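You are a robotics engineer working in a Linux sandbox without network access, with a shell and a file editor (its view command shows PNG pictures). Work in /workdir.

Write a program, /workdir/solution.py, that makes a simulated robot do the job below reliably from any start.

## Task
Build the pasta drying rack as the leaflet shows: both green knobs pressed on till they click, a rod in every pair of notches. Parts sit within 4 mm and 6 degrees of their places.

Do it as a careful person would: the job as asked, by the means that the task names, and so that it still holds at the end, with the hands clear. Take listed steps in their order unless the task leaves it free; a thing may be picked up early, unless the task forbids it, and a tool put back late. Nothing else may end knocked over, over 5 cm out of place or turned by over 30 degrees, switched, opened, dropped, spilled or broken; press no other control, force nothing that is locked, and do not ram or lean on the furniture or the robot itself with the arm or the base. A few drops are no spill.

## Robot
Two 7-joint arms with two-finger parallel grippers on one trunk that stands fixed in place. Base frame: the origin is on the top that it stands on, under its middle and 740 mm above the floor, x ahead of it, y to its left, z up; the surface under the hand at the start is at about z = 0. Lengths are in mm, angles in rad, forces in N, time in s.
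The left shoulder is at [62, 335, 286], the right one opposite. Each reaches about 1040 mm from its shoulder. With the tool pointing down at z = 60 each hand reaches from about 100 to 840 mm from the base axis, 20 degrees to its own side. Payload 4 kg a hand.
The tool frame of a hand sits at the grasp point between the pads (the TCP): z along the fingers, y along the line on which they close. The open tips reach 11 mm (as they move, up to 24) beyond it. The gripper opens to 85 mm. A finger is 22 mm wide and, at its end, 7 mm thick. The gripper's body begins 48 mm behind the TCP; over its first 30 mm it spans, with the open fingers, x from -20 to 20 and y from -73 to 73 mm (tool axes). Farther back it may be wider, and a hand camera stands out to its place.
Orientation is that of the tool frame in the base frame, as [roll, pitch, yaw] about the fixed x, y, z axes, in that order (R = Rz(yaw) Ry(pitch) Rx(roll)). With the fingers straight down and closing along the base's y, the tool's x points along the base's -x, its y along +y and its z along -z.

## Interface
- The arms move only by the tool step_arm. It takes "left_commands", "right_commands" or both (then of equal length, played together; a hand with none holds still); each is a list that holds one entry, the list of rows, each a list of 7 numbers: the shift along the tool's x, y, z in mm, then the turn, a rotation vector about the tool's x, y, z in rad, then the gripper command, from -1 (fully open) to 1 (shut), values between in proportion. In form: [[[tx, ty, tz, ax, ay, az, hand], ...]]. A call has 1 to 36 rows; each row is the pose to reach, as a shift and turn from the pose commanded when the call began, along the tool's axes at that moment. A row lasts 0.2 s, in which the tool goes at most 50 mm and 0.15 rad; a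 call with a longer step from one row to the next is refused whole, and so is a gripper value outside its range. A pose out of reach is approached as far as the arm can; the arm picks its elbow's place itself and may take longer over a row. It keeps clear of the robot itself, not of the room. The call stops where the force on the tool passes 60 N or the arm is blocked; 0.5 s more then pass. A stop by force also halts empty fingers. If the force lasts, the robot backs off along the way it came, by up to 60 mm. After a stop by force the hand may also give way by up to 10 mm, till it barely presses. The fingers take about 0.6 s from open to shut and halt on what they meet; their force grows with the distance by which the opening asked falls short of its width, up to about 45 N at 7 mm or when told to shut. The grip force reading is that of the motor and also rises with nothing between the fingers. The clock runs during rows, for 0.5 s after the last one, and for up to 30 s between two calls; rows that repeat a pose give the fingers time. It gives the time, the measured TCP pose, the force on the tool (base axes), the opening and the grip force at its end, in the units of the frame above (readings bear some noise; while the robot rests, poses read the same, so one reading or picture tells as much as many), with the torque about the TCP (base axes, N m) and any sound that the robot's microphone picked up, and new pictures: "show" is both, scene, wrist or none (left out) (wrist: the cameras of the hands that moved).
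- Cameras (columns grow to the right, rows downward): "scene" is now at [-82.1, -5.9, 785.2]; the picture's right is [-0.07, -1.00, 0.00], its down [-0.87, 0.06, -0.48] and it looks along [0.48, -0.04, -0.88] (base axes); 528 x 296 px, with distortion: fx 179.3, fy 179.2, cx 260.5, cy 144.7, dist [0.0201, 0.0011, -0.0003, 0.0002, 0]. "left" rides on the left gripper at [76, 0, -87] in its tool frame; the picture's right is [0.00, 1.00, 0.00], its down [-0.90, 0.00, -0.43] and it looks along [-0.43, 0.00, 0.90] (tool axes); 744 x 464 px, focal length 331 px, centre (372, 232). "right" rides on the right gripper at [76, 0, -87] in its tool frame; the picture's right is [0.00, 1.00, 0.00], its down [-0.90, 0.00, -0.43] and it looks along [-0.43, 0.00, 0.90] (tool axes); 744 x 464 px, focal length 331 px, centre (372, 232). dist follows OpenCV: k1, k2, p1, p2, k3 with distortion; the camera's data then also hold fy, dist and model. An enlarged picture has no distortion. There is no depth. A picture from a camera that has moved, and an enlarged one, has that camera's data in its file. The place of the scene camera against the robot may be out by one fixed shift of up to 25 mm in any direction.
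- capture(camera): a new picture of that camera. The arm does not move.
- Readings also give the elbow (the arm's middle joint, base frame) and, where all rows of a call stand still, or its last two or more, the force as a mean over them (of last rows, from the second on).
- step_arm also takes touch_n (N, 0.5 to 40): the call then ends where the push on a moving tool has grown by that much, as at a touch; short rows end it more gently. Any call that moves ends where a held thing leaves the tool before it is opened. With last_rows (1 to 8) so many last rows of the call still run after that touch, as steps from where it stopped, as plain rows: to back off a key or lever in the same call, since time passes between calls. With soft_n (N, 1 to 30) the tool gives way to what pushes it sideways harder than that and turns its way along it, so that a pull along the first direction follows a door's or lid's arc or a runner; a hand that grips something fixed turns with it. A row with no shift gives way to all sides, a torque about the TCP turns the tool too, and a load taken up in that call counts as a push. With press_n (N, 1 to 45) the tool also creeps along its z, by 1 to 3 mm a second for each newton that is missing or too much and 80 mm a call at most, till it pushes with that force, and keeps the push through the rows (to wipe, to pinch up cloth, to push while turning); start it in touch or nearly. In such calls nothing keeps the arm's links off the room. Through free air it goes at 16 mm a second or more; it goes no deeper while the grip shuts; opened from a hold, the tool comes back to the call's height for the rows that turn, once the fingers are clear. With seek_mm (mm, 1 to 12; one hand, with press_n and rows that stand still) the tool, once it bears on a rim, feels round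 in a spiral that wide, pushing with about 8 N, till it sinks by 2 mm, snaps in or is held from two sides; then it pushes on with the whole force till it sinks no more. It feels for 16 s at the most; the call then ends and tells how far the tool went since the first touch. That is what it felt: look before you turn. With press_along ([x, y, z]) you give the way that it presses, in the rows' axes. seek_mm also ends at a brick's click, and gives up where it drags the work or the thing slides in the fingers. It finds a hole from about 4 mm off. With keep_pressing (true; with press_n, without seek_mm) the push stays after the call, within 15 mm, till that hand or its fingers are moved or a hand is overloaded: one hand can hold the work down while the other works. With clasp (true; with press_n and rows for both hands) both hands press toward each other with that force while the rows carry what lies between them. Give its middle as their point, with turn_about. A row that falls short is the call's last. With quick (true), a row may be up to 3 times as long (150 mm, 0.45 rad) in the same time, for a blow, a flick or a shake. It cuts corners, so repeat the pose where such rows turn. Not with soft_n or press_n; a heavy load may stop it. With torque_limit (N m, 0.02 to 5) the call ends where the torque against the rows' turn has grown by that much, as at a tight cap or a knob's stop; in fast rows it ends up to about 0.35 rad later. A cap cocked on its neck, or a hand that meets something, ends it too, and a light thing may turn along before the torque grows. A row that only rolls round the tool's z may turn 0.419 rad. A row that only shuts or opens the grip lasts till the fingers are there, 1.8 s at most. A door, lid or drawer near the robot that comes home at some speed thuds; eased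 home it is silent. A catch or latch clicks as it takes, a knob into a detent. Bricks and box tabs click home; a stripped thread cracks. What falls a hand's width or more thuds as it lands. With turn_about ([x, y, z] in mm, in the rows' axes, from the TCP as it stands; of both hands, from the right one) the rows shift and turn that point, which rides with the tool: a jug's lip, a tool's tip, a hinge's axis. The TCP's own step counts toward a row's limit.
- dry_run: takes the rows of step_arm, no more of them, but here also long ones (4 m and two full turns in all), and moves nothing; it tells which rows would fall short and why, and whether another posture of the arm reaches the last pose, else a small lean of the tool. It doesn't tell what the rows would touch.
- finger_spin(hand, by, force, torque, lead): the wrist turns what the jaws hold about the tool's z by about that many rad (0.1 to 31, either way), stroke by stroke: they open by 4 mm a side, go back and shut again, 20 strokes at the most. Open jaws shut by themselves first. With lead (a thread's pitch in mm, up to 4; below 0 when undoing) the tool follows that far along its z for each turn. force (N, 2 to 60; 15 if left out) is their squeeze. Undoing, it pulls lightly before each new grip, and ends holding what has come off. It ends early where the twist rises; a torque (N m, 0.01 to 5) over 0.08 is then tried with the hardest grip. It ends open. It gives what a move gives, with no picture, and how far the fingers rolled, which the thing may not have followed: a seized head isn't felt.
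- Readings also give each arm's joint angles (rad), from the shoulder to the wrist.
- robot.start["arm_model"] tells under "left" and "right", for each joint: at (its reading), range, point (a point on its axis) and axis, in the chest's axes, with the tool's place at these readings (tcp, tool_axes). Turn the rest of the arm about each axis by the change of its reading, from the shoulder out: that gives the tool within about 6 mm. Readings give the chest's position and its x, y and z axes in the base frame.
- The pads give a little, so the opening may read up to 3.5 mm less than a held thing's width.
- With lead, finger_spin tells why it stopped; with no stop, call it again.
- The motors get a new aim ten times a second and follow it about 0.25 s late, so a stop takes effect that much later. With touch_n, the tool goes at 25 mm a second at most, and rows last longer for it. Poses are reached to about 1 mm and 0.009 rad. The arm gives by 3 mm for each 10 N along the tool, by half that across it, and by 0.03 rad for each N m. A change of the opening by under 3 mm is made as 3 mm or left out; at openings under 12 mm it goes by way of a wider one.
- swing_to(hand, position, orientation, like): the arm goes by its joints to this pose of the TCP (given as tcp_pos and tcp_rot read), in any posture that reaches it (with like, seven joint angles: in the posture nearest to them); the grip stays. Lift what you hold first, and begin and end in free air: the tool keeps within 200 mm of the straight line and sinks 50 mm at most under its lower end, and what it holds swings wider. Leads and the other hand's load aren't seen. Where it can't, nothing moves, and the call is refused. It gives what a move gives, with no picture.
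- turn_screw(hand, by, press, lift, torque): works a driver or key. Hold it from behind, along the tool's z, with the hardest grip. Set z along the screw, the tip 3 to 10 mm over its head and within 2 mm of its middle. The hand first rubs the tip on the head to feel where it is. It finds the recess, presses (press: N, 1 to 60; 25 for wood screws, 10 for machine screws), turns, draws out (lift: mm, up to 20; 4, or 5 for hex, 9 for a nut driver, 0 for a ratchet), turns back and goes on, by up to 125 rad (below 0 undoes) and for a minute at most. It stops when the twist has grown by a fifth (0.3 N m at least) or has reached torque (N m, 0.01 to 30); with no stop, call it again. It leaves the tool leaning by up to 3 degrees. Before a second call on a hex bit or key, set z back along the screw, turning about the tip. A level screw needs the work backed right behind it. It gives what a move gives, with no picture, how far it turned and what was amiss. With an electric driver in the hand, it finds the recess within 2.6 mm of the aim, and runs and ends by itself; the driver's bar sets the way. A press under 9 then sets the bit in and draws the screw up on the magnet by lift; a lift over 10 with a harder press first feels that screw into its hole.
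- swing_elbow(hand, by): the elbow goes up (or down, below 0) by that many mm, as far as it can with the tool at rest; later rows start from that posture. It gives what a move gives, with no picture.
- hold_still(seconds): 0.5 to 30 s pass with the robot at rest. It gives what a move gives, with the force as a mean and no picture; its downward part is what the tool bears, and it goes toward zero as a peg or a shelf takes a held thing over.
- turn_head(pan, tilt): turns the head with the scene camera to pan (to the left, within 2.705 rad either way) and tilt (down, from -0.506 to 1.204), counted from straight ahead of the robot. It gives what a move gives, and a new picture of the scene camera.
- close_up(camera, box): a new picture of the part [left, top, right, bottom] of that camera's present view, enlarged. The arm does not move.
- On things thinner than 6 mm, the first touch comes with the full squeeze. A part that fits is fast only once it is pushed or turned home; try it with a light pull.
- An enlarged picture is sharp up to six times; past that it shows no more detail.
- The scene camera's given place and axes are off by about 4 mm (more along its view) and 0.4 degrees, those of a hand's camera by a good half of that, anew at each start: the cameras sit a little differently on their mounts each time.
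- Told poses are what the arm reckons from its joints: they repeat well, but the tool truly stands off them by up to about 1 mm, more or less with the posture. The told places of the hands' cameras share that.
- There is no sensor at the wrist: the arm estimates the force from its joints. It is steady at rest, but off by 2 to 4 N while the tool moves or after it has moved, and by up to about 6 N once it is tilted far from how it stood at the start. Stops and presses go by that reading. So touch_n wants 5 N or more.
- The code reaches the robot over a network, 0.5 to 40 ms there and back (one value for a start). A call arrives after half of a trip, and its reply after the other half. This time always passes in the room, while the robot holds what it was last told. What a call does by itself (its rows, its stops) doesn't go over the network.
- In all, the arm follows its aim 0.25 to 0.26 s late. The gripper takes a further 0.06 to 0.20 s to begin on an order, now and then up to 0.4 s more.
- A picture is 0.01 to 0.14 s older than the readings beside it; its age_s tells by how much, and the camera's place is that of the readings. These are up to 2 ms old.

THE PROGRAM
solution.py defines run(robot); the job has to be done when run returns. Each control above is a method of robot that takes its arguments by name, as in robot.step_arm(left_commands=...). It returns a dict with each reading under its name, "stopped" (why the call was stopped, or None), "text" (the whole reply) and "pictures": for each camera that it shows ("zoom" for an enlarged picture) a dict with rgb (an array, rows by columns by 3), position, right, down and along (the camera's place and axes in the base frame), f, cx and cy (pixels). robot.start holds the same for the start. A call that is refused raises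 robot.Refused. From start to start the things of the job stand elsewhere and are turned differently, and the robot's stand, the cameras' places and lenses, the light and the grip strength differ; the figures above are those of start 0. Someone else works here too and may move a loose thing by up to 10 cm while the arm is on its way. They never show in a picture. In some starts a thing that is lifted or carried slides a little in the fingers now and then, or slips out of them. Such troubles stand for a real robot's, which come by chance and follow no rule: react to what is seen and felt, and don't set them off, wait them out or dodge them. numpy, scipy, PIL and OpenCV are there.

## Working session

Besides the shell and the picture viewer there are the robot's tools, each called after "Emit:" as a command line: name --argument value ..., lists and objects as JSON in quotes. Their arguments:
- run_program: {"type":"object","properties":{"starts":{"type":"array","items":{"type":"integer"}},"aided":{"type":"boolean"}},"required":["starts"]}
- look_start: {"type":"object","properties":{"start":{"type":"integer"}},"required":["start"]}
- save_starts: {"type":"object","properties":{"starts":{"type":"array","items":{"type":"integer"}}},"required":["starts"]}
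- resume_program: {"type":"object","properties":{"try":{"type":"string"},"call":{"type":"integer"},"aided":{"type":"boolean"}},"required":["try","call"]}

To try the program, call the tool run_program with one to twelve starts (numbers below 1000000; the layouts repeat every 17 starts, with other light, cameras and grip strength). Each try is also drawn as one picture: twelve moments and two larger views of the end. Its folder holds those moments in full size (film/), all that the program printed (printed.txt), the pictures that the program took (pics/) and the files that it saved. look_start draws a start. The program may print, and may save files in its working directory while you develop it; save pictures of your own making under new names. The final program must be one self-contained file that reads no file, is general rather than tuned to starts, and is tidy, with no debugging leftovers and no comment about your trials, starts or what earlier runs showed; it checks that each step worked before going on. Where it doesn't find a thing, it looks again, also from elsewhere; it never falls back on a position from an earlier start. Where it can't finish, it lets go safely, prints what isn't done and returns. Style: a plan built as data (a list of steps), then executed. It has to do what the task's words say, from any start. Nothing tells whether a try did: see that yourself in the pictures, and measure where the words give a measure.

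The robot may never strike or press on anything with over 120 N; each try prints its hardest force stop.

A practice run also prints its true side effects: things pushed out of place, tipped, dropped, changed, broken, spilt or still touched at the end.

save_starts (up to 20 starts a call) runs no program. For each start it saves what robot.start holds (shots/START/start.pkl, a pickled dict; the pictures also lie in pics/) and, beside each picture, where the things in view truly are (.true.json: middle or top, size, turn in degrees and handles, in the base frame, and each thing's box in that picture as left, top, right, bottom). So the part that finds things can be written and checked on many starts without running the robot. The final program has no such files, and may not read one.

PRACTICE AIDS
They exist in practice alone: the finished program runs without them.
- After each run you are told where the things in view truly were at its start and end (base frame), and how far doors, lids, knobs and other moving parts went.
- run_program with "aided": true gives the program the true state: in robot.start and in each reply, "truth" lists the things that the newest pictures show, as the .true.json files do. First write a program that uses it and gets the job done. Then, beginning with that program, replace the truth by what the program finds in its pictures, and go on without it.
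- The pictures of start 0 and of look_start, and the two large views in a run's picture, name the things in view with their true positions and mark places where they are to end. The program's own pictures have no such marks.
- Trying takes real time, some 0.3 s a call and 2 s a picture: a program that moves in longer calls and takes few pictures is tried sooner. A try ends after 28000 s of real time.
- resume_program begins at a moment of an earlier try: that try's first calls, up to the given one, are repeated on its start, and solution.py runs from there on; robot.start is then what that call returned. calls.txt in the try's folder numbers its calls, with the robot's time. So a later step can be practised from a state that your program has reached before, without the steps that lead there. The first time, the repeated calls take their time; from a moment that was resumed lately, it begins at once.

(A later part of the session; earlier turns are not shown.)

```bash
cd /workdir && cat src/c_kinematics.py src/f_hand.py src/g_motion.py
```

```text
# ----------------------------------------------------------------------------
# Arm kinematics
# ----------------------------------------------------------------------------

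UPPER_ARM, FOREARM, WRIST_TO_TCP = 420.8, 314.4, 309.5


class Kinematics:
    """Forward and inverse kinematics of one arm, for many postures at once."""

    def __init__(self, model, chest):
        self.at = np.array(model["at"], float)
        self.low, self.high = np.array(model["range"], float).T
        self.points = apply(chest, model["point"])
        self.axes = unit(np.array(model["axis"]) @ chest[:3, :3].T)
        tool_axes = Rotation.from_matrix(np.array(model["tool_axes"]).T).as_matrix()
        self.tool = chest @ pose(model["tcp"], tool_axes)
        self.cross = np.array([np.cross(np.eye(3), axis) for axis in self.axes])
        _, points, axes = self.forward(np.zeros((1, 7)))
        self.shoulder = np.r_[points[0, 0, :2], points[0, 1, 2]]
        self.sign = np.sign(axes[0].sum(axis=1))

    def forward(self, joints):
        """The tool poses and each joint's point and axis."""
        count = len(joints)
        turn, move = np.tile(np.eye(3), (count, 1, 1)), np.zeros((count, 3))
        points, axes = np.empty((count, 7, 3)), np.empty((count, 7, 3))
        for j, cross in enumerate(self.cross):
            points[:, j] = turn @ self.points[j] + move
            axes[:, j] = turn @ self.axes[j]
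            angle = (joints[:, j] - self.at[j])[:, None, None]
            turn = turn @ (np.eye(3) + np.sin(angle) * cross + (1 - np.cos(angle)) * (cross @ cross))
            move = points[:, j] - turn @ self.points[j]
        tools = np.tile(np.eye(4), (count, 1, 1))
        tools[:, :3, :3] = turn @ self.tool[:3, :3]
        tools[:, :3, 3] = turn @ self.tool[:3, 3] + move
        return tools, points, axes

    def polish(self, targets, joints, rounds=6):
        """The nearest postures that reach the targets, and whether they do."""
        joints = np.array(joints, float)
        for index in range(rounds + 1):
            tools, points, axes = self.forward(joints)
            twist = Rotation.from_matrix(targets[:, :3, :3] @ tools[:, :3, :3].transpose(0, 2, 1))
            error = np.c_[(targets[:, :3, 3] - tools[:, :3, 3]) / 300, twist.as_rotvec()]
            if index == rounds:
                return joints, np.linalg.norm(error, axis=1) < 0.003
            jac = np.concatenate([np.cross(axes, tools[:, None, :3, 3] - points) / 300, axes], axis=2)
            step = jac @ np.linalg.solve(jac.transpose(0, 2, 1) @ jac + 3e-4 * np.eye(6), error[..., None])
            joints += np.clip(step[..., 0], -0.35, 0.35)

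    def guess(self, targets, swivel):
        """Elbow-up postures of the idealised arm, the elbow swung by swivel about the shoulder-wrist line."""
        reach = targets[:, :3, 3] - WRIST_TO_TCP * targets[:, :3, 2] - self.shoulder
        length = np.linalg.norm(reach, axis=1, keepdims=True)
        along = reach / length
        up = unit(Z - along * along[:, 2:])
        swivel = np.reshape(swivel, (-1, 1))
        out = np.cos(swivel) * up + np.sin(swivel) * np.cross(along, up)
        cosine = np.clip((UPPER_ARM**2 + length**2 - FOREARM**2) / (2 * UPPER_ARM * length), -1, 0.9999)
        upper = cosine * along + np.sqrt(1 - cosine**2) * out
        fore = unit(reach - UPPER_ARM * upper)
        hinge = unit(np.cross(upper, fore))
        first = Rotation.from_matrix(np.stack([np.cross(hinge, upper), hinge, upper], axis=2))
        second = np.stack([np.cross(hinge, fore), hinge, fore], axis=1)
        last = second @ targets[:, :3, :3] @ np.diag([-1.0, -1.0, 1.0])
        bend = np.arccos(np.clip((upper * fore).sum(axis=1), -1, 1))
        return np.c_[self._ball(first.as_matrix(), True), bend, self._ball(last, False)] * self.sign

    @staticmethod
    def _ball(turn, untwisted_link):
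        """z-y-z angles of a shoulder or wrist, on the branch that keeps the arm's links untwisted."""
        angles = np.c_[np.arctan2(turn[:, 1, 2], turn[:, 0, 2]), np.arccos(np.clip(turn[:, 2, 2], -1, 1)),
                       np.arctan2(turn[:, 2, 1], -turn[:, 2, 0])]
        flip = np.abs(angles[:, 2 if untwisted_link else 0]) > 2.2
        angles[flip] = angles[flip] * [1, -1, 1] + [np.pi, 0, np.pi]
        return wrap(angles)

    def slack(self, joints):
        """How far each posture is from its nearest joint limit or from the stretched arm."""
        room = np.minimum(joints - self.low, self.high - joints)
        room[:, 3] = np.minimum(room[:, 3] * 1.5, joints[:, 3] - 0.35)
        return room.min(axis=1)

    def solve(self, targets, swivel):
        """Postures for the targets, and their slack (negative where there is none)."""
        joints, reached = self.polish(targets, self.guess(targets, swivel), rounds=4)
        return joints, np.where(reached, self.slack(joints), -1.0)
# ----------------------------------------------------------------------------
# One arm with its gripper and camera
# ----------------------------------------------------------------------------

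FULL_OPENING = 85.0
GIVE = 0.3  # mm that the arm yields for each newton


class Hand:
    """Moves one arm in base-frame poses and takes pictures with its camera."""

    def __init__(self, robot, name, readings):
        self.robot, self.name, self.readings = robot, name, readings
        chest = pose(readings["chest position"], np.array(readings["chest axes"], float).T)
        self.arm = Kinematics(readings["arm_model"][name], chest)
        self.side = np.sign(self.arm.shoulder[1])
        self.aim = self.pose
        self.opening = min(self.width, FULL_OPENING)
        self.camera = Camera(table_tint(readings["pictures"][name]["rgb"]))
        self.held, self.grasp, self.grip = None, None, None
        self.clicked = False

    @property
    def pose(self):
        turn = Rotation.from_euler("xyz", self.readings[self.name + "_tcp_rot"]).as_matrix()
        return pose(self.readings[self.name + "_tcp_pos"], turn)

    @property
    def joints(self):
        return np.array(self.readings[self.name + "_joint angles"], float)

    @property
    def width(self):
        return float(self.readings[self.name + "_width"])

    @property
    def force(self):
        return np.array(self.readings[self.name + "_force"], float)

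    def call(self, control, **arguments):
        try:
            return getattr(self.robot, control)(**arguments)
        except self.robot.Refused as refusal:
            raise Trouble(f"{control} was refused") from refusal

    def note(self, reply, aim=None):
        """Keeps the readings of a reply; returns why the call stopped, if it did."""
        self.readings.update({key: value for key, value in reply.items() if key != "pictures"})
        self.clicked |= any(line.startswith("heard") and ("snap" in line or "click" in line) for line in reply["text"].splitlines())
        DEBUG('reply', self, reply)
        if aim is not None:
            distance, angle = gap(aim, self.pose)
            self.aim = self.pose if reply["stopped"] or distance > 2.5 or angle > 0.02 else aim
        return reply["stopped"]

    def is_at(self, target):
        distance, angle = gap(target, self.pose)
        return distance < 4 and angle < 0.03

    def row(self, target):
        change = inverse(self.aim) @ target
        return [*change[:3, 3].tolist(), *turn_of(change).tolist(), 1 - 2 * self.opening / FULL_OPENING]

    def play(self, rows, aim, **options):
        return self.note(self.call("step_arm", **{self.name + "_commands": [rows]}, **options), aim)

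    def follow(self, poses, **options):
        """Moves through the poses, a row for each; returns why it stopped, if it did."""
        poses = list(poses)
        while poses:
            rows, last = [], self.aim
            while poses and len(rows) < 34 and gap(self.aim, last)[1] < 2.6:
                distance, angle = gap(last, poses[0])
                share = 1 / max(distance / 48, angle / 0.145, 1)
                last = poses.pop(0) if share == 1 else blend(last, poses[0], share)
                rows.append(self.row(last))
            stopped = self.play(rows, last, **options)
            if stopped or not self.is_at(last):
                return stopped
        return None

    def go(self, target, speed=40.0, rest=0, **options):
        """A straight move, at speed mm a row; returns why it stopped, if it did."""
        distance, angle = gap(self.aim, target)
        count = int(max(distance / speed, angle / 0.12)) + 1
        return self.follow([blend(self.aim, target, k / count) for k in range(1, count + 1)] + [target] * rest, **options)

    def move(self, target, speed=40.0, rest=0):
        """A straight move that has to get there."""
        for _ in range(2):
            if self.go(target, speed, rest):
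                break
            if self.is_at(target):
                return
        raise Trouble("a move fell short")

    def swing(self, target, joints):
        """A move by the joints, into the posture nearest to the given one."""
        angles = Rotation.from_matrix(target[:3, :3]).as_euler("xyz")
        reply = self.call("swing_to", hand=self.name, position=target[:3, 3].tolist(), orientation=angles.tolist(), like=joints.tolist())
        if self.note(reply, target):
            raise Trouble("a move was stopped")

    def can_reach(self, targets):
        """The posture in which the arm, going on from its present one, reaches the last target; None if it can't."""
        joints = self.joints[None]
        for target in targets:
            joints, reached = self.arm.polish(target[None], joints, rounds=8)
            if not reached[0] or self.arm.slack(joints)[0] < 0.05:
                return None
        return joints[0]

    def set_opening(self, opening):
        self.opening = opening
        return self.go(self.aim, rest=2)

    def press(self, force):
        """Creeps down till it pushes with this force, then eases off."""
        self.play([self.row(self.aim)] * 8, None, press_n=force, press_along=(-self.aim[2, :3]).tolist())
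        self.aim = self.pose
        self.go(shift(z=GIVE * max(self.force[2] - 4, 0)) @ self.aim)
        self.aim = self.pose

    def wait(self, seconds=0.5):
        self.note(self.call("hold_still", seconds=seconds))

    def look(self):
        """A picture taken at rest."""
        self.wait()
        return View(self.call("capture", camera=self.name)["pictures"][self.name], self.width, self.camera)

    def zoom(self, view, points, margin=8.0):
        """An enlarged picture of these points, with a margin in mm; None if they are out of the picture."""
        points = np.atleast_2d(points)
        pixels = view.project(points)
        if not view.inside(pixels.mean(axis=0), -10):
            return None
        pad = margin * view.focal / view.depth(points).min()
        share = np.clip(((np.ptp(pixels, axis=0) + 2 * pad) / view.size).max(), 1 / 5, 0.8)
        half = view.size * share / 2
        centre = np.clip((pixels.min(axis=0) + pixels.max(axis=0)) / 2, half, view.size - half)
        box = np.r_[centre - half, centre + half]
        zoomed = View(self.call("close_up", camera=self.name, box=box.tolist())["pictures"]["zoom"], self.width, self.camera)
        zoomed.table = view.table + [0, 0, exposure_step(view, zoomed, box)]
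        return zoomed
# ----------------------------------------------------------------------------
# Moving without touching anything
# ----------------------------------------------------------------------------

TRAVEL_MARGIN = 25.0
SWIVELS = np.array([0.0, -0.45, 0.45])
TRUNK = np.r_[np.linspace((0, 0, 0, 48), (0, 0, 180, 48), 7), np.linspace((-15, 0, 220, 48), (-82, 0, 785, 70), 10)]


def hand_spheres(width):
    """Spheres (x, y, z, radius) round the fingers, the gripper, its camera and the wrist, in the tool frame."""
    half, tip = width / 2, fingertip(width)
    finger = np.concatenate(
        [np.linspace((x, half + 3.5, tip - 3.5, 3.5), (x, half + 3.5, tip - 35, 3.5), 5) for x in (-7.5, 0, 7.5)]
        + [np.linspace((x, half + 9.5, tip - 11, 5), (x, half + 9.5, tip - 41, 5), 4) for x in (-3.5, 3.5)]
        + [np.linspace((x, half + 20, tip - 51, 14), (x, 58, -76, 16), 4) for x in (-4, 4)]
        + [[(x, half + y, tip, 0) for x in (-11, 11) for y in (0, 7)], [(0, 14, -68, 21), (0, 34, -78, 22)]])
    body = np.concatenate([np.linspace((0, 0, -110, 42), (0, 0, -275, 48), 6), [(0, 0, -WRIST_TO_TCP, 60)],
                           [(-40, 0, -96, 21), (-40, 0, -112, 21), (58, 0, -104, 19), (76, 0, -99, 20), (88, 0, -101, 20)],
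                           np.linspace((56, -28, -151, 26), (56, 28, -151, 26), 3)])
    return np.r_[finger, finger * [1, -1, 1, 1], body]


def part_spheres(shape):
    """Spheres along the longest axis of a part."""
    low, high = shape.bounds
    half = (high - low) / 2
    radius = np.linalg.norm(np.sort(half)[:2])
    along = np.eye(3)[half.argmax()] * max(half.max() - 0.6 * radius, 0)
    count = int(half.max() / 7) + 1
    return np.c_[np.linspace(low + half - along, low + half + along, count), np.full(count, radius)]


def carried(tools, spheres):
    """The spheres, given in the tool frame, at each of the tool poses."""
    centres = spheres[:, :3] @ tools[:, :3, :3].transpose(0, 2, 1) + tools[:, None, :3, 3]
    return np.concatenate([centres, np.broadcast_to(spheres[:, 3:], (*centres.shape[:2], 1))], axis=2)


def link_spheres(points):
    """Spheres round the upper arm and the forearm, from each posture's joint points."""
    shoulder, elbow, wrist = (np.c_[points[:, j], np.full(len(points), r)] for j, r in ((1, 60), (3, 58), (5, 50)))
    return np.stack([*np.linspace(shoulder, elbow, 7)[2:], *np.linspace(elbow, wrist, 6)[1:-1]], axis=1)


def stand_spheres(hand):
    """Spheres round the fixed stand of an arm and its shoulder."""
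    x, y, z = hand.arm.shoulder
    return np.r_[np.linspace((x, y, 0, 54), (x, y, z - 90, 54), 7), [(x, y, z - 15, 82), (x, y, z + 50, 75)]]


def clearance(spheres, things, balls=None):
    """For each set of spheres, its least distance from the things and from other spheres."""
    centres = spheres[..., :3].reshape(-1, 3)
    least = np.full(len(centres), np.inf)
    for thing in things:
        least = np.minimum(least, thing.shape.distance(apply(inverse(thing.pose), centres)))
    if balls is not None:
        least = np.minimum(least, (cdist(centres, balls[:, :3]) - balls[:, 3]).min(axis=1))
    return (least.reshape(spheres.shape[:-1]) - spheres[..., 3]).min(axis=-1)


def lowest(spheres):
    return (spheres[..., 2] - spheres[..., 3]).min(axis=-1)


def cheapest_path(cost, free):
    """The nodes of the cheapest path from node 0 to node 1 whose legs are all free; None if none is found."""
    cleared = set()
    for _ in range(250):
        previous, path = dijkstra(cost, indices=1, return_predecessors=True)[1], [0]
        if previous[0] < 0:
            break
        while path[-1] != 1:
            path.append(previous[path[-1]])
        for leg in zip(path, path[1:]):
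            if leg not in cleared and not free(*leg):
                cost[leg] = cost[leg[::-1]] = 0
                break
            cleared.add(leg)
        else:
            return path
    return None


class Arms:
    """Both arms among the things on the table."""

    def __init__(self, robot):
        readings = dict(robot.start)
        self.hands = [Hand(robot, name, readings) for name in HANDS]
        self.things = [Thing("unseen", np.eye(4)), Thing("wall", np.eye(4))]
        self.stands = np.concatenate([TRUNK] + [stand_spheres(hand) for hand in self.hands])
        self.random = np.random.default_rng(0)

    def other(self, hand):
        return self.hands[hand is self.hands[0]]

    def obstacles(self, *ignored):
        return [thing for thing in self.things if thing not in ignored]

    def load(self, hand):
        """Spheres round the hand and what it holds, in the tool frame."""
        spheres = hand_spheres(hand.width if hand.held else hand.opening)
        return np.r_[spheres, carried(hand.grip[None], part_spheres(hand.held.shape))[0]] if hand.held else spheres

    def room(self, hand, joints):
        """How far the arm and its load are, in each posture, from the table, the things and the rest of the robot."""
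        other, things = self.other(hand), self.obstacles(hand.held)
        tools, points, _ = other.arm.forward(other.joints[None])
        rest = np.r_[link_spheres(points)[0], carried(tools, self.load(other)[-16:])[0], carried(tools, np.array([[0, 0, -40, 80]]))[0]]
        tools, points, _ = hand.arm.forward(joints)
        load, links = carried(tools, self.load(hand)), link_spheres(points)
        front, upper_arm = load[:, -36:, None], links[:, None, :3]
        own = np.linalg.norm((front - upper_arm)[..., :3], axis=3) - (front + upper_arm)[..., 3]
        return np.min([clearance(load, things, np.r_[rest, self.stands]), lowest(load) - BOARD_TOP, own.min(axis=(1, 2)),
                       clearance(links, things, np.r_[rest, TRUNK, stand_spheres(other)])], axis=0)

    def postures(self, hand, paths):
        """For each short path of tool poses: the best posture at its start, and a cost (infinite without one)."""
        count, length = paths.shape[:2]
        paths, swivels = np.repeat(paths, len(SWIVELS), axis=0), np.tile(SWIVELS, count)
        first, slack = hand.arm.solve(paths[:, 0], swivels)
        joints = first.copy()
        for k in range(length):
            alive = np.flatnonzero(slack > 0.06)
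            if len(alive):
                joints[alive], reached = hand.arm.polish(paths[alive, k], joints[alive], rounds=4)
                links = link_spheres(hand.arm.forward(joints[alive])[1])
                free = clearance(links, self.obstacles(hand.held), np.r_[TRUNK, stand_spheres(self.other(hand))]) > 20
                slack[alive] = np.where(reached & free, np.minimum(slack[alive], hand.arm.slack(joints[alive])), -1)
        cost = np.where(slack > 0.06, 8 * np.maximum(0.35 - slack, 0) + 1.5 * np.abs(swivels), np.inf).reshape(count, -1)
        best = cost.argmin(axis=1)
        return first.reshape(count, -1, 7)[np.arange(count), best], cost.min(axis=1)

    def between(self, hand, start, end, speed, turn_speed):
        """Postures on the line between two postures, so many mm and rad of the tool apart at most."""
        tools = hand.arm.forward(np.linspace(start, end, 9))[0]
        steps = np.array([gap(a, b) for a, b in zip(tools, tools[1:])]) / [speed, turn_speed]
        return np.linspace(start, end, int(8 * steps.max()) + 2)

    def detours(self, hand, ends):
        """Postures above the line between the two ends, and scattered round it near and far."""
        lifts = [(share, (0, 0, height)) for share in np.linspace(0, 1, 5) for height in range(50, 400, 60)]
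        sizes = np.minimum(self.random.uniform(0.15, 1.8, (300, 1)), 1)
        scattered = zip(self.random.uniform(-0.5, 1.5, 300).clip(0, 1), sizes * self.random.uniform((-170, -170, -30), (170, 170, 330), (300, 3)))
        shares, moves = (np.array(column) for column in zip(*lifts, *scattered))
        joints = ends[0] + shares[:, None] * (ends[1] - ends[0])
        tools = hand.arm.forward(joints)[0]
        tools[:, :3, 3] += moves
        tools[-150:, :3, :3] = Rotation.from_rotvec(sizes[-150:] * self.random.normal(0, 0.2, (150, 3))).as_matrix() @ tools[-150:, :3, :3]
        joints, reached = hand.arm.polish(tools, joints)
        return joints[reached & (hand.arm.slack(joints) > 0.08) & (tools[:, 2, 3] < 620)]

    def route(self, hand, goal):
        """Postures that lead from the present one to the goal, clear of everything by a margin that grows away from both."""
        ends = np.array([hand.joints, goal])
        end_points, end_room = hand.arm.forward(ends)[0][:, :3, 3], self.room(hand, ends)
        allowed = np.minimum(0.7 * end_room, end_room - 3)

        def margin(joints):
            travelled = cdist(hand.arm.forward(joints)[0][:, :3, 3], end_points)
            return np.minimum((allowed + gain * np.maximum(travelled - 15, 0)).min(axis=1), TRAVEL_MARGIN)

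        def free(start, end):
            joints = self.between(hand, start, end, 15, 0.07)
            return (self.room(hand, joints) >= margin(joints)).all()

        for gain in (0.15, 0.15, 0.1, 0.1, 0.05, 0.05, 0.02):
            if free(*ends):
                return ends
            nodes = self.detours(hand, ends)
            room = self.room(hand, nodes)
            usable = room > np.maximum(margin(nodes), 5)
            nodes, tightness = np.r_[ends, nodes[usable]], 40 / np.r_[99, 99, np.clip(room[usable], TRAVEL_MARGIN, 99)]
            points = hand.arm.forward(nodes)[0][:, :3, 3]
            cost = (cdist(points, points) / 200 + cdist(nodes, nodes)) * (tightness + tightness[:, None]) + 0.8
            path = cheapest_path(cost, lambda a, b: free(nodes[a], nodes[b]))
            if path:
                return nodes[path]
        raise Trouble("there is no free way")

    def travel(self, hand, target, joints=None, onward=()):
        """Takes the tool to the target through free air, into a posture from which it can reach the onward poses."""
        if joints is None:
            (joints,), (cost,) = self.postures(hand, np.array([[target, *onward]]))
            if not np.isfinite(cost):
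                raise Trouble("a pose is out of reach")
        distance, angle = gap(hand.pose, target)
        near = distance < 260 and angle < 0.6 and hand.can_reach([target, *onward]) is not None
        route = self.route(hand, hand.can_reach([target]) if near else joints)
        DEBUG('route', hand, route)
        for leg, (start, end) in enumerate(zip(route, route[1:]), 2):
            tools = hand.arm.forward(self.between(hand, start, end, 40, 0.125))[0]
            if leg == len(route):
                tools[-1] = target
            if hand.follow(tools[1:]):
                raise Trouble("the part has slipped out" if hand.held and hand.width < 4 else "a move was stopped")
            if not hand.is_at(tools[-1]):
                hand.swing(tools[-1], end)
        if hand.can_reach(onward or [target]) is None:
            hand.swing(target, joints)

    def park(self, hand):
        """Takes a hand out of the other one's way."""
        spot = tool_down((130, 670 * hand.side, 400), 0.6 * hand.side)
        if not hand.is_at(spot):
            self.travel(hand, spot)

    def rate(self, hand, paths, opening, ignored, floor):
        """For each path of tool poses: a cost (infinite if the hand would touch or not reach), and its first posture."""
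        spheres = carried(paths.reshape(-1, 4, 4), hand_spheres(opening))
        room = clearance(spheres, self.obstacles(*ignored), self.stands).reshape(len(paths), -1).min(axis=1)
        height = lowest(spheres).reshape(len(paths), -1).min(axis=1)
        wrists = paths[..., :3, 3] - WRIST_TO_TCP * paths[..., :3, 2]
        in_front = (wrists[..., 0] > np.where(wrists[..., 1] * hand.side > 450, -200, 0)).all(axis=1)
        free = (room > 0.5) & (height > floor + 0.8) & in_front
        cost, joints = np.full(len(paths), np.inf), np.zeros((len(paths), 7))
        if free.any():
            joints[free], cost[free] = self.postures(hand, paths[free])
        turning, slant = 0.12 * np.abs(joints - hand.joints)[:, 4:].max(axis=1), 7 * np.abs(paths[:, 0, 2, 1])
        return cost + 4 * ramp(-room, -14, 0) + 0.7 * (height < BOARD_TOP + 1) + turning + slant, joints
```

```bash
cd /workdir && cat src/h_plan.py src/i_workshop.py
```

```text
# ----------------------------------------------------------------------------
# How each kind of part is handled, and the plan
# ----------------------------------------------------------------------------


@dataclass(eq=False)
class Grasp:
    """The pads close along the frame's y over the point (x, z), the finger tips reaching depth beyond it."""
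    point: tuple
    depth: float
    width: float
    lean: float = 0.0
    cost: float = 0.0
    frame: np.ndarray = field(default_factory=lambda: np.eye(4))

    @property
    def tool(self):
        """The tool's pose in the part's frame."""
        return (self.frame @ shift(self.point[0], 0, self.point[1]) @ TOOL_DOWN @ spin(Y, self.lean)
                @ shift(z=self.depth - fingertip(self.width)))

    @property
    def opening(self):
        return self.width + 13

    @property
    def release(self):
        return self.width + 9


@dataclass
class Side:
    """A side of a stick as it lies on top: a frame at the stick's middle, and the stick's width and height."""
    frame: np.ndarray
    width: float
    height: float

    def grasp(self, x, lean, cost=0.0):
        """A grasp whose finger tips just clear what the stick lies on."""
        tips = 1.5 + self.height / 16 + 11 * abs(np.sin(lean))
        return Grasp((x, tips + 8 * np.cos(lean) - self.height / 2), 8, self.width, lean, cost, self.frame)

    def grasps(self, end):
        """Grasps all along the stick, up to this far from its middle."""
        return [self.grasp(share * end, lean, 0.5 + abs(share) + 2 * abs(lean))
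                for share in (0, -0.55, 0.55, -1, 1) for lean in (0, -0.4, 0.4, -0.6, 0.75)]

    @property
    def slant(self):
        """The grasp by which the stick is stood on its end, or laid down from there."""
        return self.grasp(92, 0.87, 1.0)

    @property
    def rest(self):
        return inverse(self.frame), self.slant


def sides_of(width, height):
    return [Side(shift(z=height / 2) @ spin(X, k * QUARTER), *size) for k, size in enumerate([(width, height), (height, width)] * 2)]


def grasps_of(sides, end):
    return [grasp for side in sides for grasp in [side.slant, *side.grasps(end)]]


@dataclass
class Handling:
    """grasps: the holds in which a part is put in place. shifts: those that serve only to set it down better.
    rests: how to set it down, the better way first, each with the grasp that takes it up again.
    symmetries: the moves that leave it as it is.
    entry: how far above its seat it meets its mates. play: how far off it may be and still go in.
    far_looks (any one), near_look: where it is held (toward the camera, aside, above the seat) for the
    camera to see it and its mates. marks: its own points that are looked at closely.
    lift: how far it is lifted straight up. push: the force by which it is felt to be home.
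    drop: from how far above its seat it is let go instead.
    """
    grasps: list
    shifts: list
    rests: list
    symmetries: list
    entry: float
    play: float
    far_looks: list
    near_look: tuple
    marks: list
    lift: float = 62.0
    push: float = 10.0
    drop: float = 0.0


def turns(count):
    return [spin(Z, 2 * np.pi * k / count) for k in range(count)]


UPRIGHT, ON_END = np.eye(4), spin(Y, -QUARTER)
POST_SIDE = Side(shift(z=100) @ spin(Y, -QUARTER), 24, 24)
ARM_SIDES, BAR_SIDES = sides_of(22, ARM_HEIGHT), sides_of(22, BAR_HEIGHT)
POST_GRASPS = [Grasp((0, 190), 9, 24), Grasp((0, 190), 9, 24, 0.26, 1.0), Grasp((0, 190), 9, 24, -0.26, 0.8),
               Grasp((0, 188), 9, 24, -0.44, 1.6), Grasp((-3, 180), 7, 24, -0.61, 2.5)]
POST_SLANT = Grasp((-3, 140), 8, 24, -0.8, 1.0)
ARM_GRASPS = [Grasp((0, 13), 8.6, 22), Grasp((57, 13), 8.6, 22, 0, 0.5), Grasp((92, 13), 8.6, 22, 0, 1.8),
              *(Grasp((x, 13), 7, 22, lean, 1.2 + x / 60) for x in (0, 57, 92) for lean in (-0.35, 0.35))]
BAR_GRASPS = [Grasp((-30, 6), 3.4, 22), Grasp((-60, 6), 3.4, 22, 0, 0.8), Grasp((-30, 6), 1, 22, 0.3, 2.5),
              Grasp((-30, 6), 1, 22, -0.3, 2.5)]
KNOB_GRASPS = [Grasp((0, 20), 13.6, 25), Grasp((0, 20), 11, 25, 0.35, 1.5), Grasp((0, 20), 11, 25, -0.35, 1.5)]
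KNOB_SLANTS = [Grasp((-2.6, 18), 7, 25, -0.61, 1.0), Grasp((0, 3), 4.5, 18, -2.18, 1.0)]
KNOB_SHIFTS = [*KNOB_SLANTS,
               *(Grasp((0, 19.5), 7 - 6 * abs(lean), 25, side * (KNOB_TILT + lean), 0.5 + 2 * abs(lean))
                 for side in (-1, 1) for lean in (0, -0.3, 0.3, 0.6)),
               *(Grasp((0, 0), 3, KNOB_HEIGHT, 0, 3.0, shift(z=13) @ spin(X, side * QUARTER)) for side in (-1, 1)),
               *(Grasp((0, 6), 10 - 8 * abs(lean), 25, np.pi + lean, 1.0 + abs(lean)) for lean in (0, -0.4, 0.4))]
ROD_GRASPS = [Grasp((-50, 0), 12, 12), Grasp((-50, 0), 4.5, 12, 0, 1.5), Grasp((-70, 0), 4.5, 12, 0, 2.0),
              *(Grasp((-50, 0), 1.8, 12, lean, 4.0) for lean in (-0.3, 0.3))]
HANDLING = {
    "post": Handling(
        POST_GRASPS, [POST_SLANT, *POST_SIDE.grasps(85), *replace(POST_SIDE, frame=POST_SIDE.frame @ spin(Z, np.pi)).grasps(85)],
        rests=[(UPRIGHT, POST_GRASPS[0]), (spin(Y, QUARTER), POST_SLANT)], symmetries=turns(4),
        entry=30, play=2.0, far_looks=[(-15, 25, 75), (-15, -25, 75)], near_look=(0, 0, 45), marks=[(0, 0, 0), (0, 0, 60)]),
    "arm": Handling(
        ARM_GRASPS, grasps_of(ARM_SIDES, 110),
        rests=[(UPRIGHT, ARM_GRASPS[1]), (ON_END, ARM_SIDES[0].slant), ARM_SIDES[1].rest, ARM_SIDES[2].rest], symmetries=turns(2),
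        entry=49.5, play=2.0, far_looks=[(0, -35, 85)], near_look=(0, 32, 62), marks=[(-30, 0, 26), (0, 0, 26)]),
    "bar": Handling(
        BAR_GRASPS, grasps_of(BAR_SIDES[:2], 105),
        rests=[(UPRIGHT, BAR_GRASPS[0]), (ON_END, BAR_SIDES[0].slant), BAR_SIDES[1].rest],
        symmetries=turns(2) + [turn @ shift(z=BAR_HEIGHT) @ spin(X, np.pi) for turn in turns(2)],
        entry=23.5, play=1.3, far_looks=[(-190, -28, 55), (-110, -55, 60), (-40, -80, 120), (-40, 80, 120)], near_look=(0, 28, 36),
        marks=[(-120, 0, 12), (-95, 0, 12)], push=8.0),
    "knob": Handling(
        KNOB_GRASPS, KNOB_SHIFTS,
        rests=[(UPRIGHT, KNOB_GRASPS[0]), (spin(Y, KNOB_TILT), KNOB_SLANTS[0]), (spin(X, np.pi), KNOB_SLANTS[1])], symmetries=turns(24),
        entry=11, play=1.2, far_looks=[(-60, 0, 48)], near_look=(0, 0, 39), marks=[(0, 0, 5), (0, 0, 21)], lift=35.0, push=6.0),
    "rod": Handling(
        ROD_GRASPS, Side(np.eye(4), 12, 12).grasps(115),
        rests=[(UPRIGHT, ROD_GRASPS[1])], symmetries=[turn @ spin(X, roll) for roll in (0, -0.25, 0.25, -0.5, 0.5) for turn in turns(2)],
        entry=10, play=2.0, far_looks=[(-190, 0, 65), (-90, 0, 90), (0, -80, 140), (0, 80, 140)], near_look=(0, 0, 40),
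        marks=[(-135, 0, 0), (-110, 0, 0)], lift=85.0, push=6.0, drop=2.5),
}


@dataclass
class Step:
    """A part of this kind goes to this point of its mate, or midway between these points of its two mates."""
    name: str
    kind: str
    mates: tuple
    point: tuple
    turn: float = 0.0
    clicks: bool = False

    def mouths(self, built):
        """Where the part first meets each mate."""
        return np.array([apply(built[mate].pose, self.point + HANDLING[self.kind].entry * Z) for mate in self.mates])

    def goal(self, built):
        mouths = self.mouths(built)
        heading = yaw_of(built["base"].pose) if len(mouths) == 1 else np.arctan2(*(mouths[1] - mouths[0])[1::-1])
        return shift(*mouths.mean(axis=0) - HANDLING[self.kind].entry * Z) @ spin(Z, heading + self.turn)


# The rods go to the two sides by turns, so that the rack stays balanced.
PLAN = [
    Step("post 1", "post", ("base",), (-POST_SPAN, 0, SLAB_TOP)),
    Step("post 2", "post", ("base",), (POST_SPAN, 0, SLAB_TOP)),
    Step("arm 1", "arm", ("post 1",), (0, 0, SHOULDER), turn=QUARTER),
    Step("arm 2", "arm", ("post 2",), (0, 0, SHOULDER), turn=QUARTER),
    Step("tie bar", "bar", ("post 1", "post 2"), (0, 0, SHOULDER + ARM_HEIGHT)),
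    Step("knob 1", "knob", ("post 1",), (0, 0, SHOULDER + ARM_HEIGHT + BAR_HEIGHT + 0.5), clicks=True),
    Step("knob 2", "knob", ("post 2",), (0, 0, SHOULDER + ARM_HEIGHT + BAR_HEIGHT + 0.5), clicks=True),
    *(Step(f"rod {number}", "rod", ("arm 1", "arm 2"), (notch, 0, NOTCH_FLOOR + ROD_RADIUS))
      for number, notch in enumerate(sorted(NOTCHES, key=abs), 1)),
]
# ----------------------------------------------------------------------------
# Keeping track of where everything is
# ----------------------------------------------------------------------------

# Where the left hand looks from (x, y, z, heading); the right hand mirrors it.
VANTAGES = [(300, 560, 380, 1.57), (410, 350, 370, 1.57), (400, 330, 380, 0), (250, 130, 380, 1.0), (400, 90, 370, -1.57)]
MORE_VANTAGES = [(450, 600, 400, 0.6), (330, 450, 420, -0.7), (470, 180, 400, 0.3), (150, 60, 420, 0.5), (330, 0, 430, -2.2)]
RACK_TOP = SLAB_TOP + SHOULDER + ARM_HEIGHT
HIGH_FLOORS = {"post": [24], "arm": [24, RACK_TOP], "bar": [24, RACK_TOP], "knob": [24, RACK_TOP + 6], "rod": [34, RACK_TOP - 5]}


class Workshop(Arms):
    """The arms, with what they know of the rack and of the loose parts."""

    def __init__(self, robot):
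        super().__init__(robot)
        self.built = {}
        self.views = []
        self.bare = None
        self.doubted = []

    def loose(self, kind):
        taken = [*self.built.values(), *(hand.held for hand in self.hands)]
        return [thing for thing in self.things if thing.kind == kind and thing not in taken]

    def missing(self):
        """How many parts of each kind are unaccounted for."""
        counts = {kind: sum(step.kind == kind for step in PLAN) - sum(t.kind == kind for t in self.things) for kind in HANDLING}
        return {kind: count for kind, count in counts.items() if count > 0}

    def around(self, *ignored):
        """The things that may hide another in a picture."""
        held = [hand.held for hand in self.hands]
        return [thing for thing in self.obstacles(*ignored, *held) if thing.kind not in ("unseen", "wall")]

    def bareness(self, points):
        """Up to 1: how surely the table is bare round each of the points, less near its ends."""
        cells = np.clip((points[..., :2] - TABLE_AREA[0]) // CELL, 0, np.subtract(self.bare.shape[::-1], 1)).astype(int)
        return self.bare[cells[..., 1], cells[..., 0]] - 2 * ramp(np.abs(points[..., 1]), 500, 750)

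    def look(self, hand, *targets, margin=14.0):
        """A picture, and an enlarged one of each set of points that it shows."""
        view = hand.look()
        zooms = [hand.zoom(view, points, margin) for points in targets]
        return [view] + [zoom for zoom in zooms if zoom is not None]

    def tour(self, vantages):
        """Pictures from the vantage points of both hands."""
        views = []
        for hand in sorted(self.hands, key=lambda hand: (hand.held is not None, hand.side)):
            self.park(self.other(hand))
            rise = max((self.load(hand)[:, 2:].sum(axis=1)).max() - 60, 0)
            for x, y, z, heading in vantages if hand.side > 0 else vantages[::-1]:
                hand.opening = 0 if hand.held else 24
                try:
                    self.travel(hand, tool_down((x, y * hand.side, z + rise), heading * hand.side))
                except Trouble:
                    continue
                views.append(hand.look())
                views[-1].load = [Thing(hand.held.kind, hand.pose @ hand.grip)] if hand.held else []
        return views

    def circle(self, hand, height, shares):
        """Pictures from above the base, the wrist turned by these shares of its range."""
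        self.park(self.other(hand))
        middle, views = (*self.built["base"].pose[:2, 3], height), []
        poses = np.array([tool_down(middle, heading) @ shift(x=-15) for heading in np.arange(-np.pi, np.pi, 0.26)])
        cost, joints = self.rate(hand, poses[:, None], hand.opening, (), 0)
        cost[self.room(hand, joints) < TRAVEL_MARGIN] = np.inf
        usable = [k for k in np.argsort(joints[:, 6]) if cost[k] < cost.min() + 1.5]
        for k in dict.fromkeys(usable[round(share * (len(usable) - 1))] for share in shares if usable):
            with suppress(Trouble):
                self.travel(hand, poses[k], joints[k])
                views.append(hand.look())
        return views

    def survey(self):
        """Finds everything anew; where something isn't seen, looks from other places too."""
        views = []
        for hand in self.hands:
            if len(self.built) > 1 and not hand.held:
                hand.opening = 24
                views += self.circle(hand, 480, (0.3, 0.7))
        for vantages in (VANTAGES, MORE_VANTAGES):
            self.views = views = views + self.tour(vantages)
            if self.find_base():
                self.find_fixtures()
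                self.find_rack()
                self.find_loose(self.doubted)
                if not self.missing():
                    return
        if not self.built:
            raise Trouble("the base isn't seen")
        self.find_loose()

    def find_base(self):
        """Finds the base; what is built on it goes along. Returns whether it is seen."""
        if not self.built:
            base = first_base([hand.camera for hand in self.hands], self.views)
            self.built = {"base": base} if base else {}
            return base is not None
        base, *parts = self.built.values()
        places = [base.pose] + [result.pose for _, result in sightings(self.views, {"base": 1}, (), LOW_FLOORS)]
        trials = []
        for place in places:
            place = place if abs(wrap(yaw_of(place) - yaw_of(base.pose))) < QUARTER else place @ spin(Z, np.pi)
            level = shift(*place[:2, 3]) @ spin(Z, yaw_of(place))
            moved = [Thing(part.kind, level @ inverse(base.pose) @ part.pose) for part in parts]
            trials.append(fit(base.shape, level, self.views, [5, 5, 0.3, 0.001, 0.001, 0.03], 7, moved))
        best = strongest(trials)
        DEBUG('fit', 'base again', best)
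        if best.support < 0.5:
            return False
        change = best.pose @ inverse(base.pose)
        for thing in self.built.values():
            thing.pose = change @ thing.pose
        return True

    def find_fixtures(self):
        """Forgets where the parts were, and finds the leaflet and the bare table."""
        self.bare = cv2.erode(cv2.blur(Overview(self.views).slice("table", 0), (5, 5)), np.ones((25, 25)))
        leaflet = find_leaflet(self.views)
        kept = ("wall", "holder") if leaflet else ("wall", "holder", "leaflet")
        self.things = [thing for thing in self.things if thing.kind in kept]
        self.things += filter(None, [leaflet, self.built["base"], *(hand.held for hand in self.hands)])

    def find_rack(self):
        """Finds the parts that are in their places, or nearly."""
        for step in PLAN:
            expected = self.built.pop(step.name, None)
            if all(mate in self.built for mate in step.mates):
                part, others = Thing(step.kind, step.goal(self.built)), list(self.built.values())
                views = best_views(self.views, part.shape, part.pose, others)
                if expected and not views:
                    self.built[step.name] = part
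                if step.name in self.built or self.inspect(step, part, views, others, 0.42 if expected else 0.7):
                    self.things.append(part)

    def inspect(self, step, part, views, others, enough):
        """Looks for the part in the step's place and counts it as built if it sits well. Returns whether it is seen."""
        goal = step.goal(self.built)
        result = fit_sliding(Thing(part.kind, goal), views, [3, 3, 1.5, 0.01, 0.02, 0.04], 5, others, span=30 * (part.kind == "rod"))
        DEBUG('fit', 'inspect ' + step.name, result, Thing(part.kind, goal), views, others)
        if result.length < 20 or result.support < enough or result.fill < 0.2:
            return False
        part.pose, error = result.pose, inverse(goal) @ result.pose
        aside = abs(error[0, 3]) if part.kind == "rod" else 0
        if aside < 3 and error[2, 3] < 5 and error[2, 2] > np.cos(0.09):
            self.built[step.name] = part
        return True

    def find_loose(self, shunned=()):
        """Finds the missing parts, on the table or on the rack, but not in the places of the shunned ones."""
        for floors in (LOW_FLOORS, HIGH_FLOORS):
            if self.missing():
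                self.things += search(self.views, self.missing(), self.around(), floors, shunned)
        if not any(thing.kind == "holder" for thing in self.things):
            self.things += [Thing("holder", shift(z=BOARD_TOP - post.bottom) @ post.pose) for post in self.loose("post") if post.axis[2] > 0.9]
        DEBUG('things', self)

    def tune_cameras(self):
        """Calibrates the hand cameras finely, on the base seen from close by and from several sides."""
        base = self.built["base"]
        views = [view for hand in self.hands for view in self.circle(hand, 190, (0, 0.33, 0.67, 1))]
        if fit(base.shape, base.pose, views, [3, 3, 0.3, 0.001, 0.001, 0.02], 5, self.around(base)).support < 0.5:
            raise Trouble("the base isn't where it was")
        calibrate([hand.camera for hand in self.hands], self.views + views, base, self.around(base))
        DEBUG('cameras', self, self.views + views)
```

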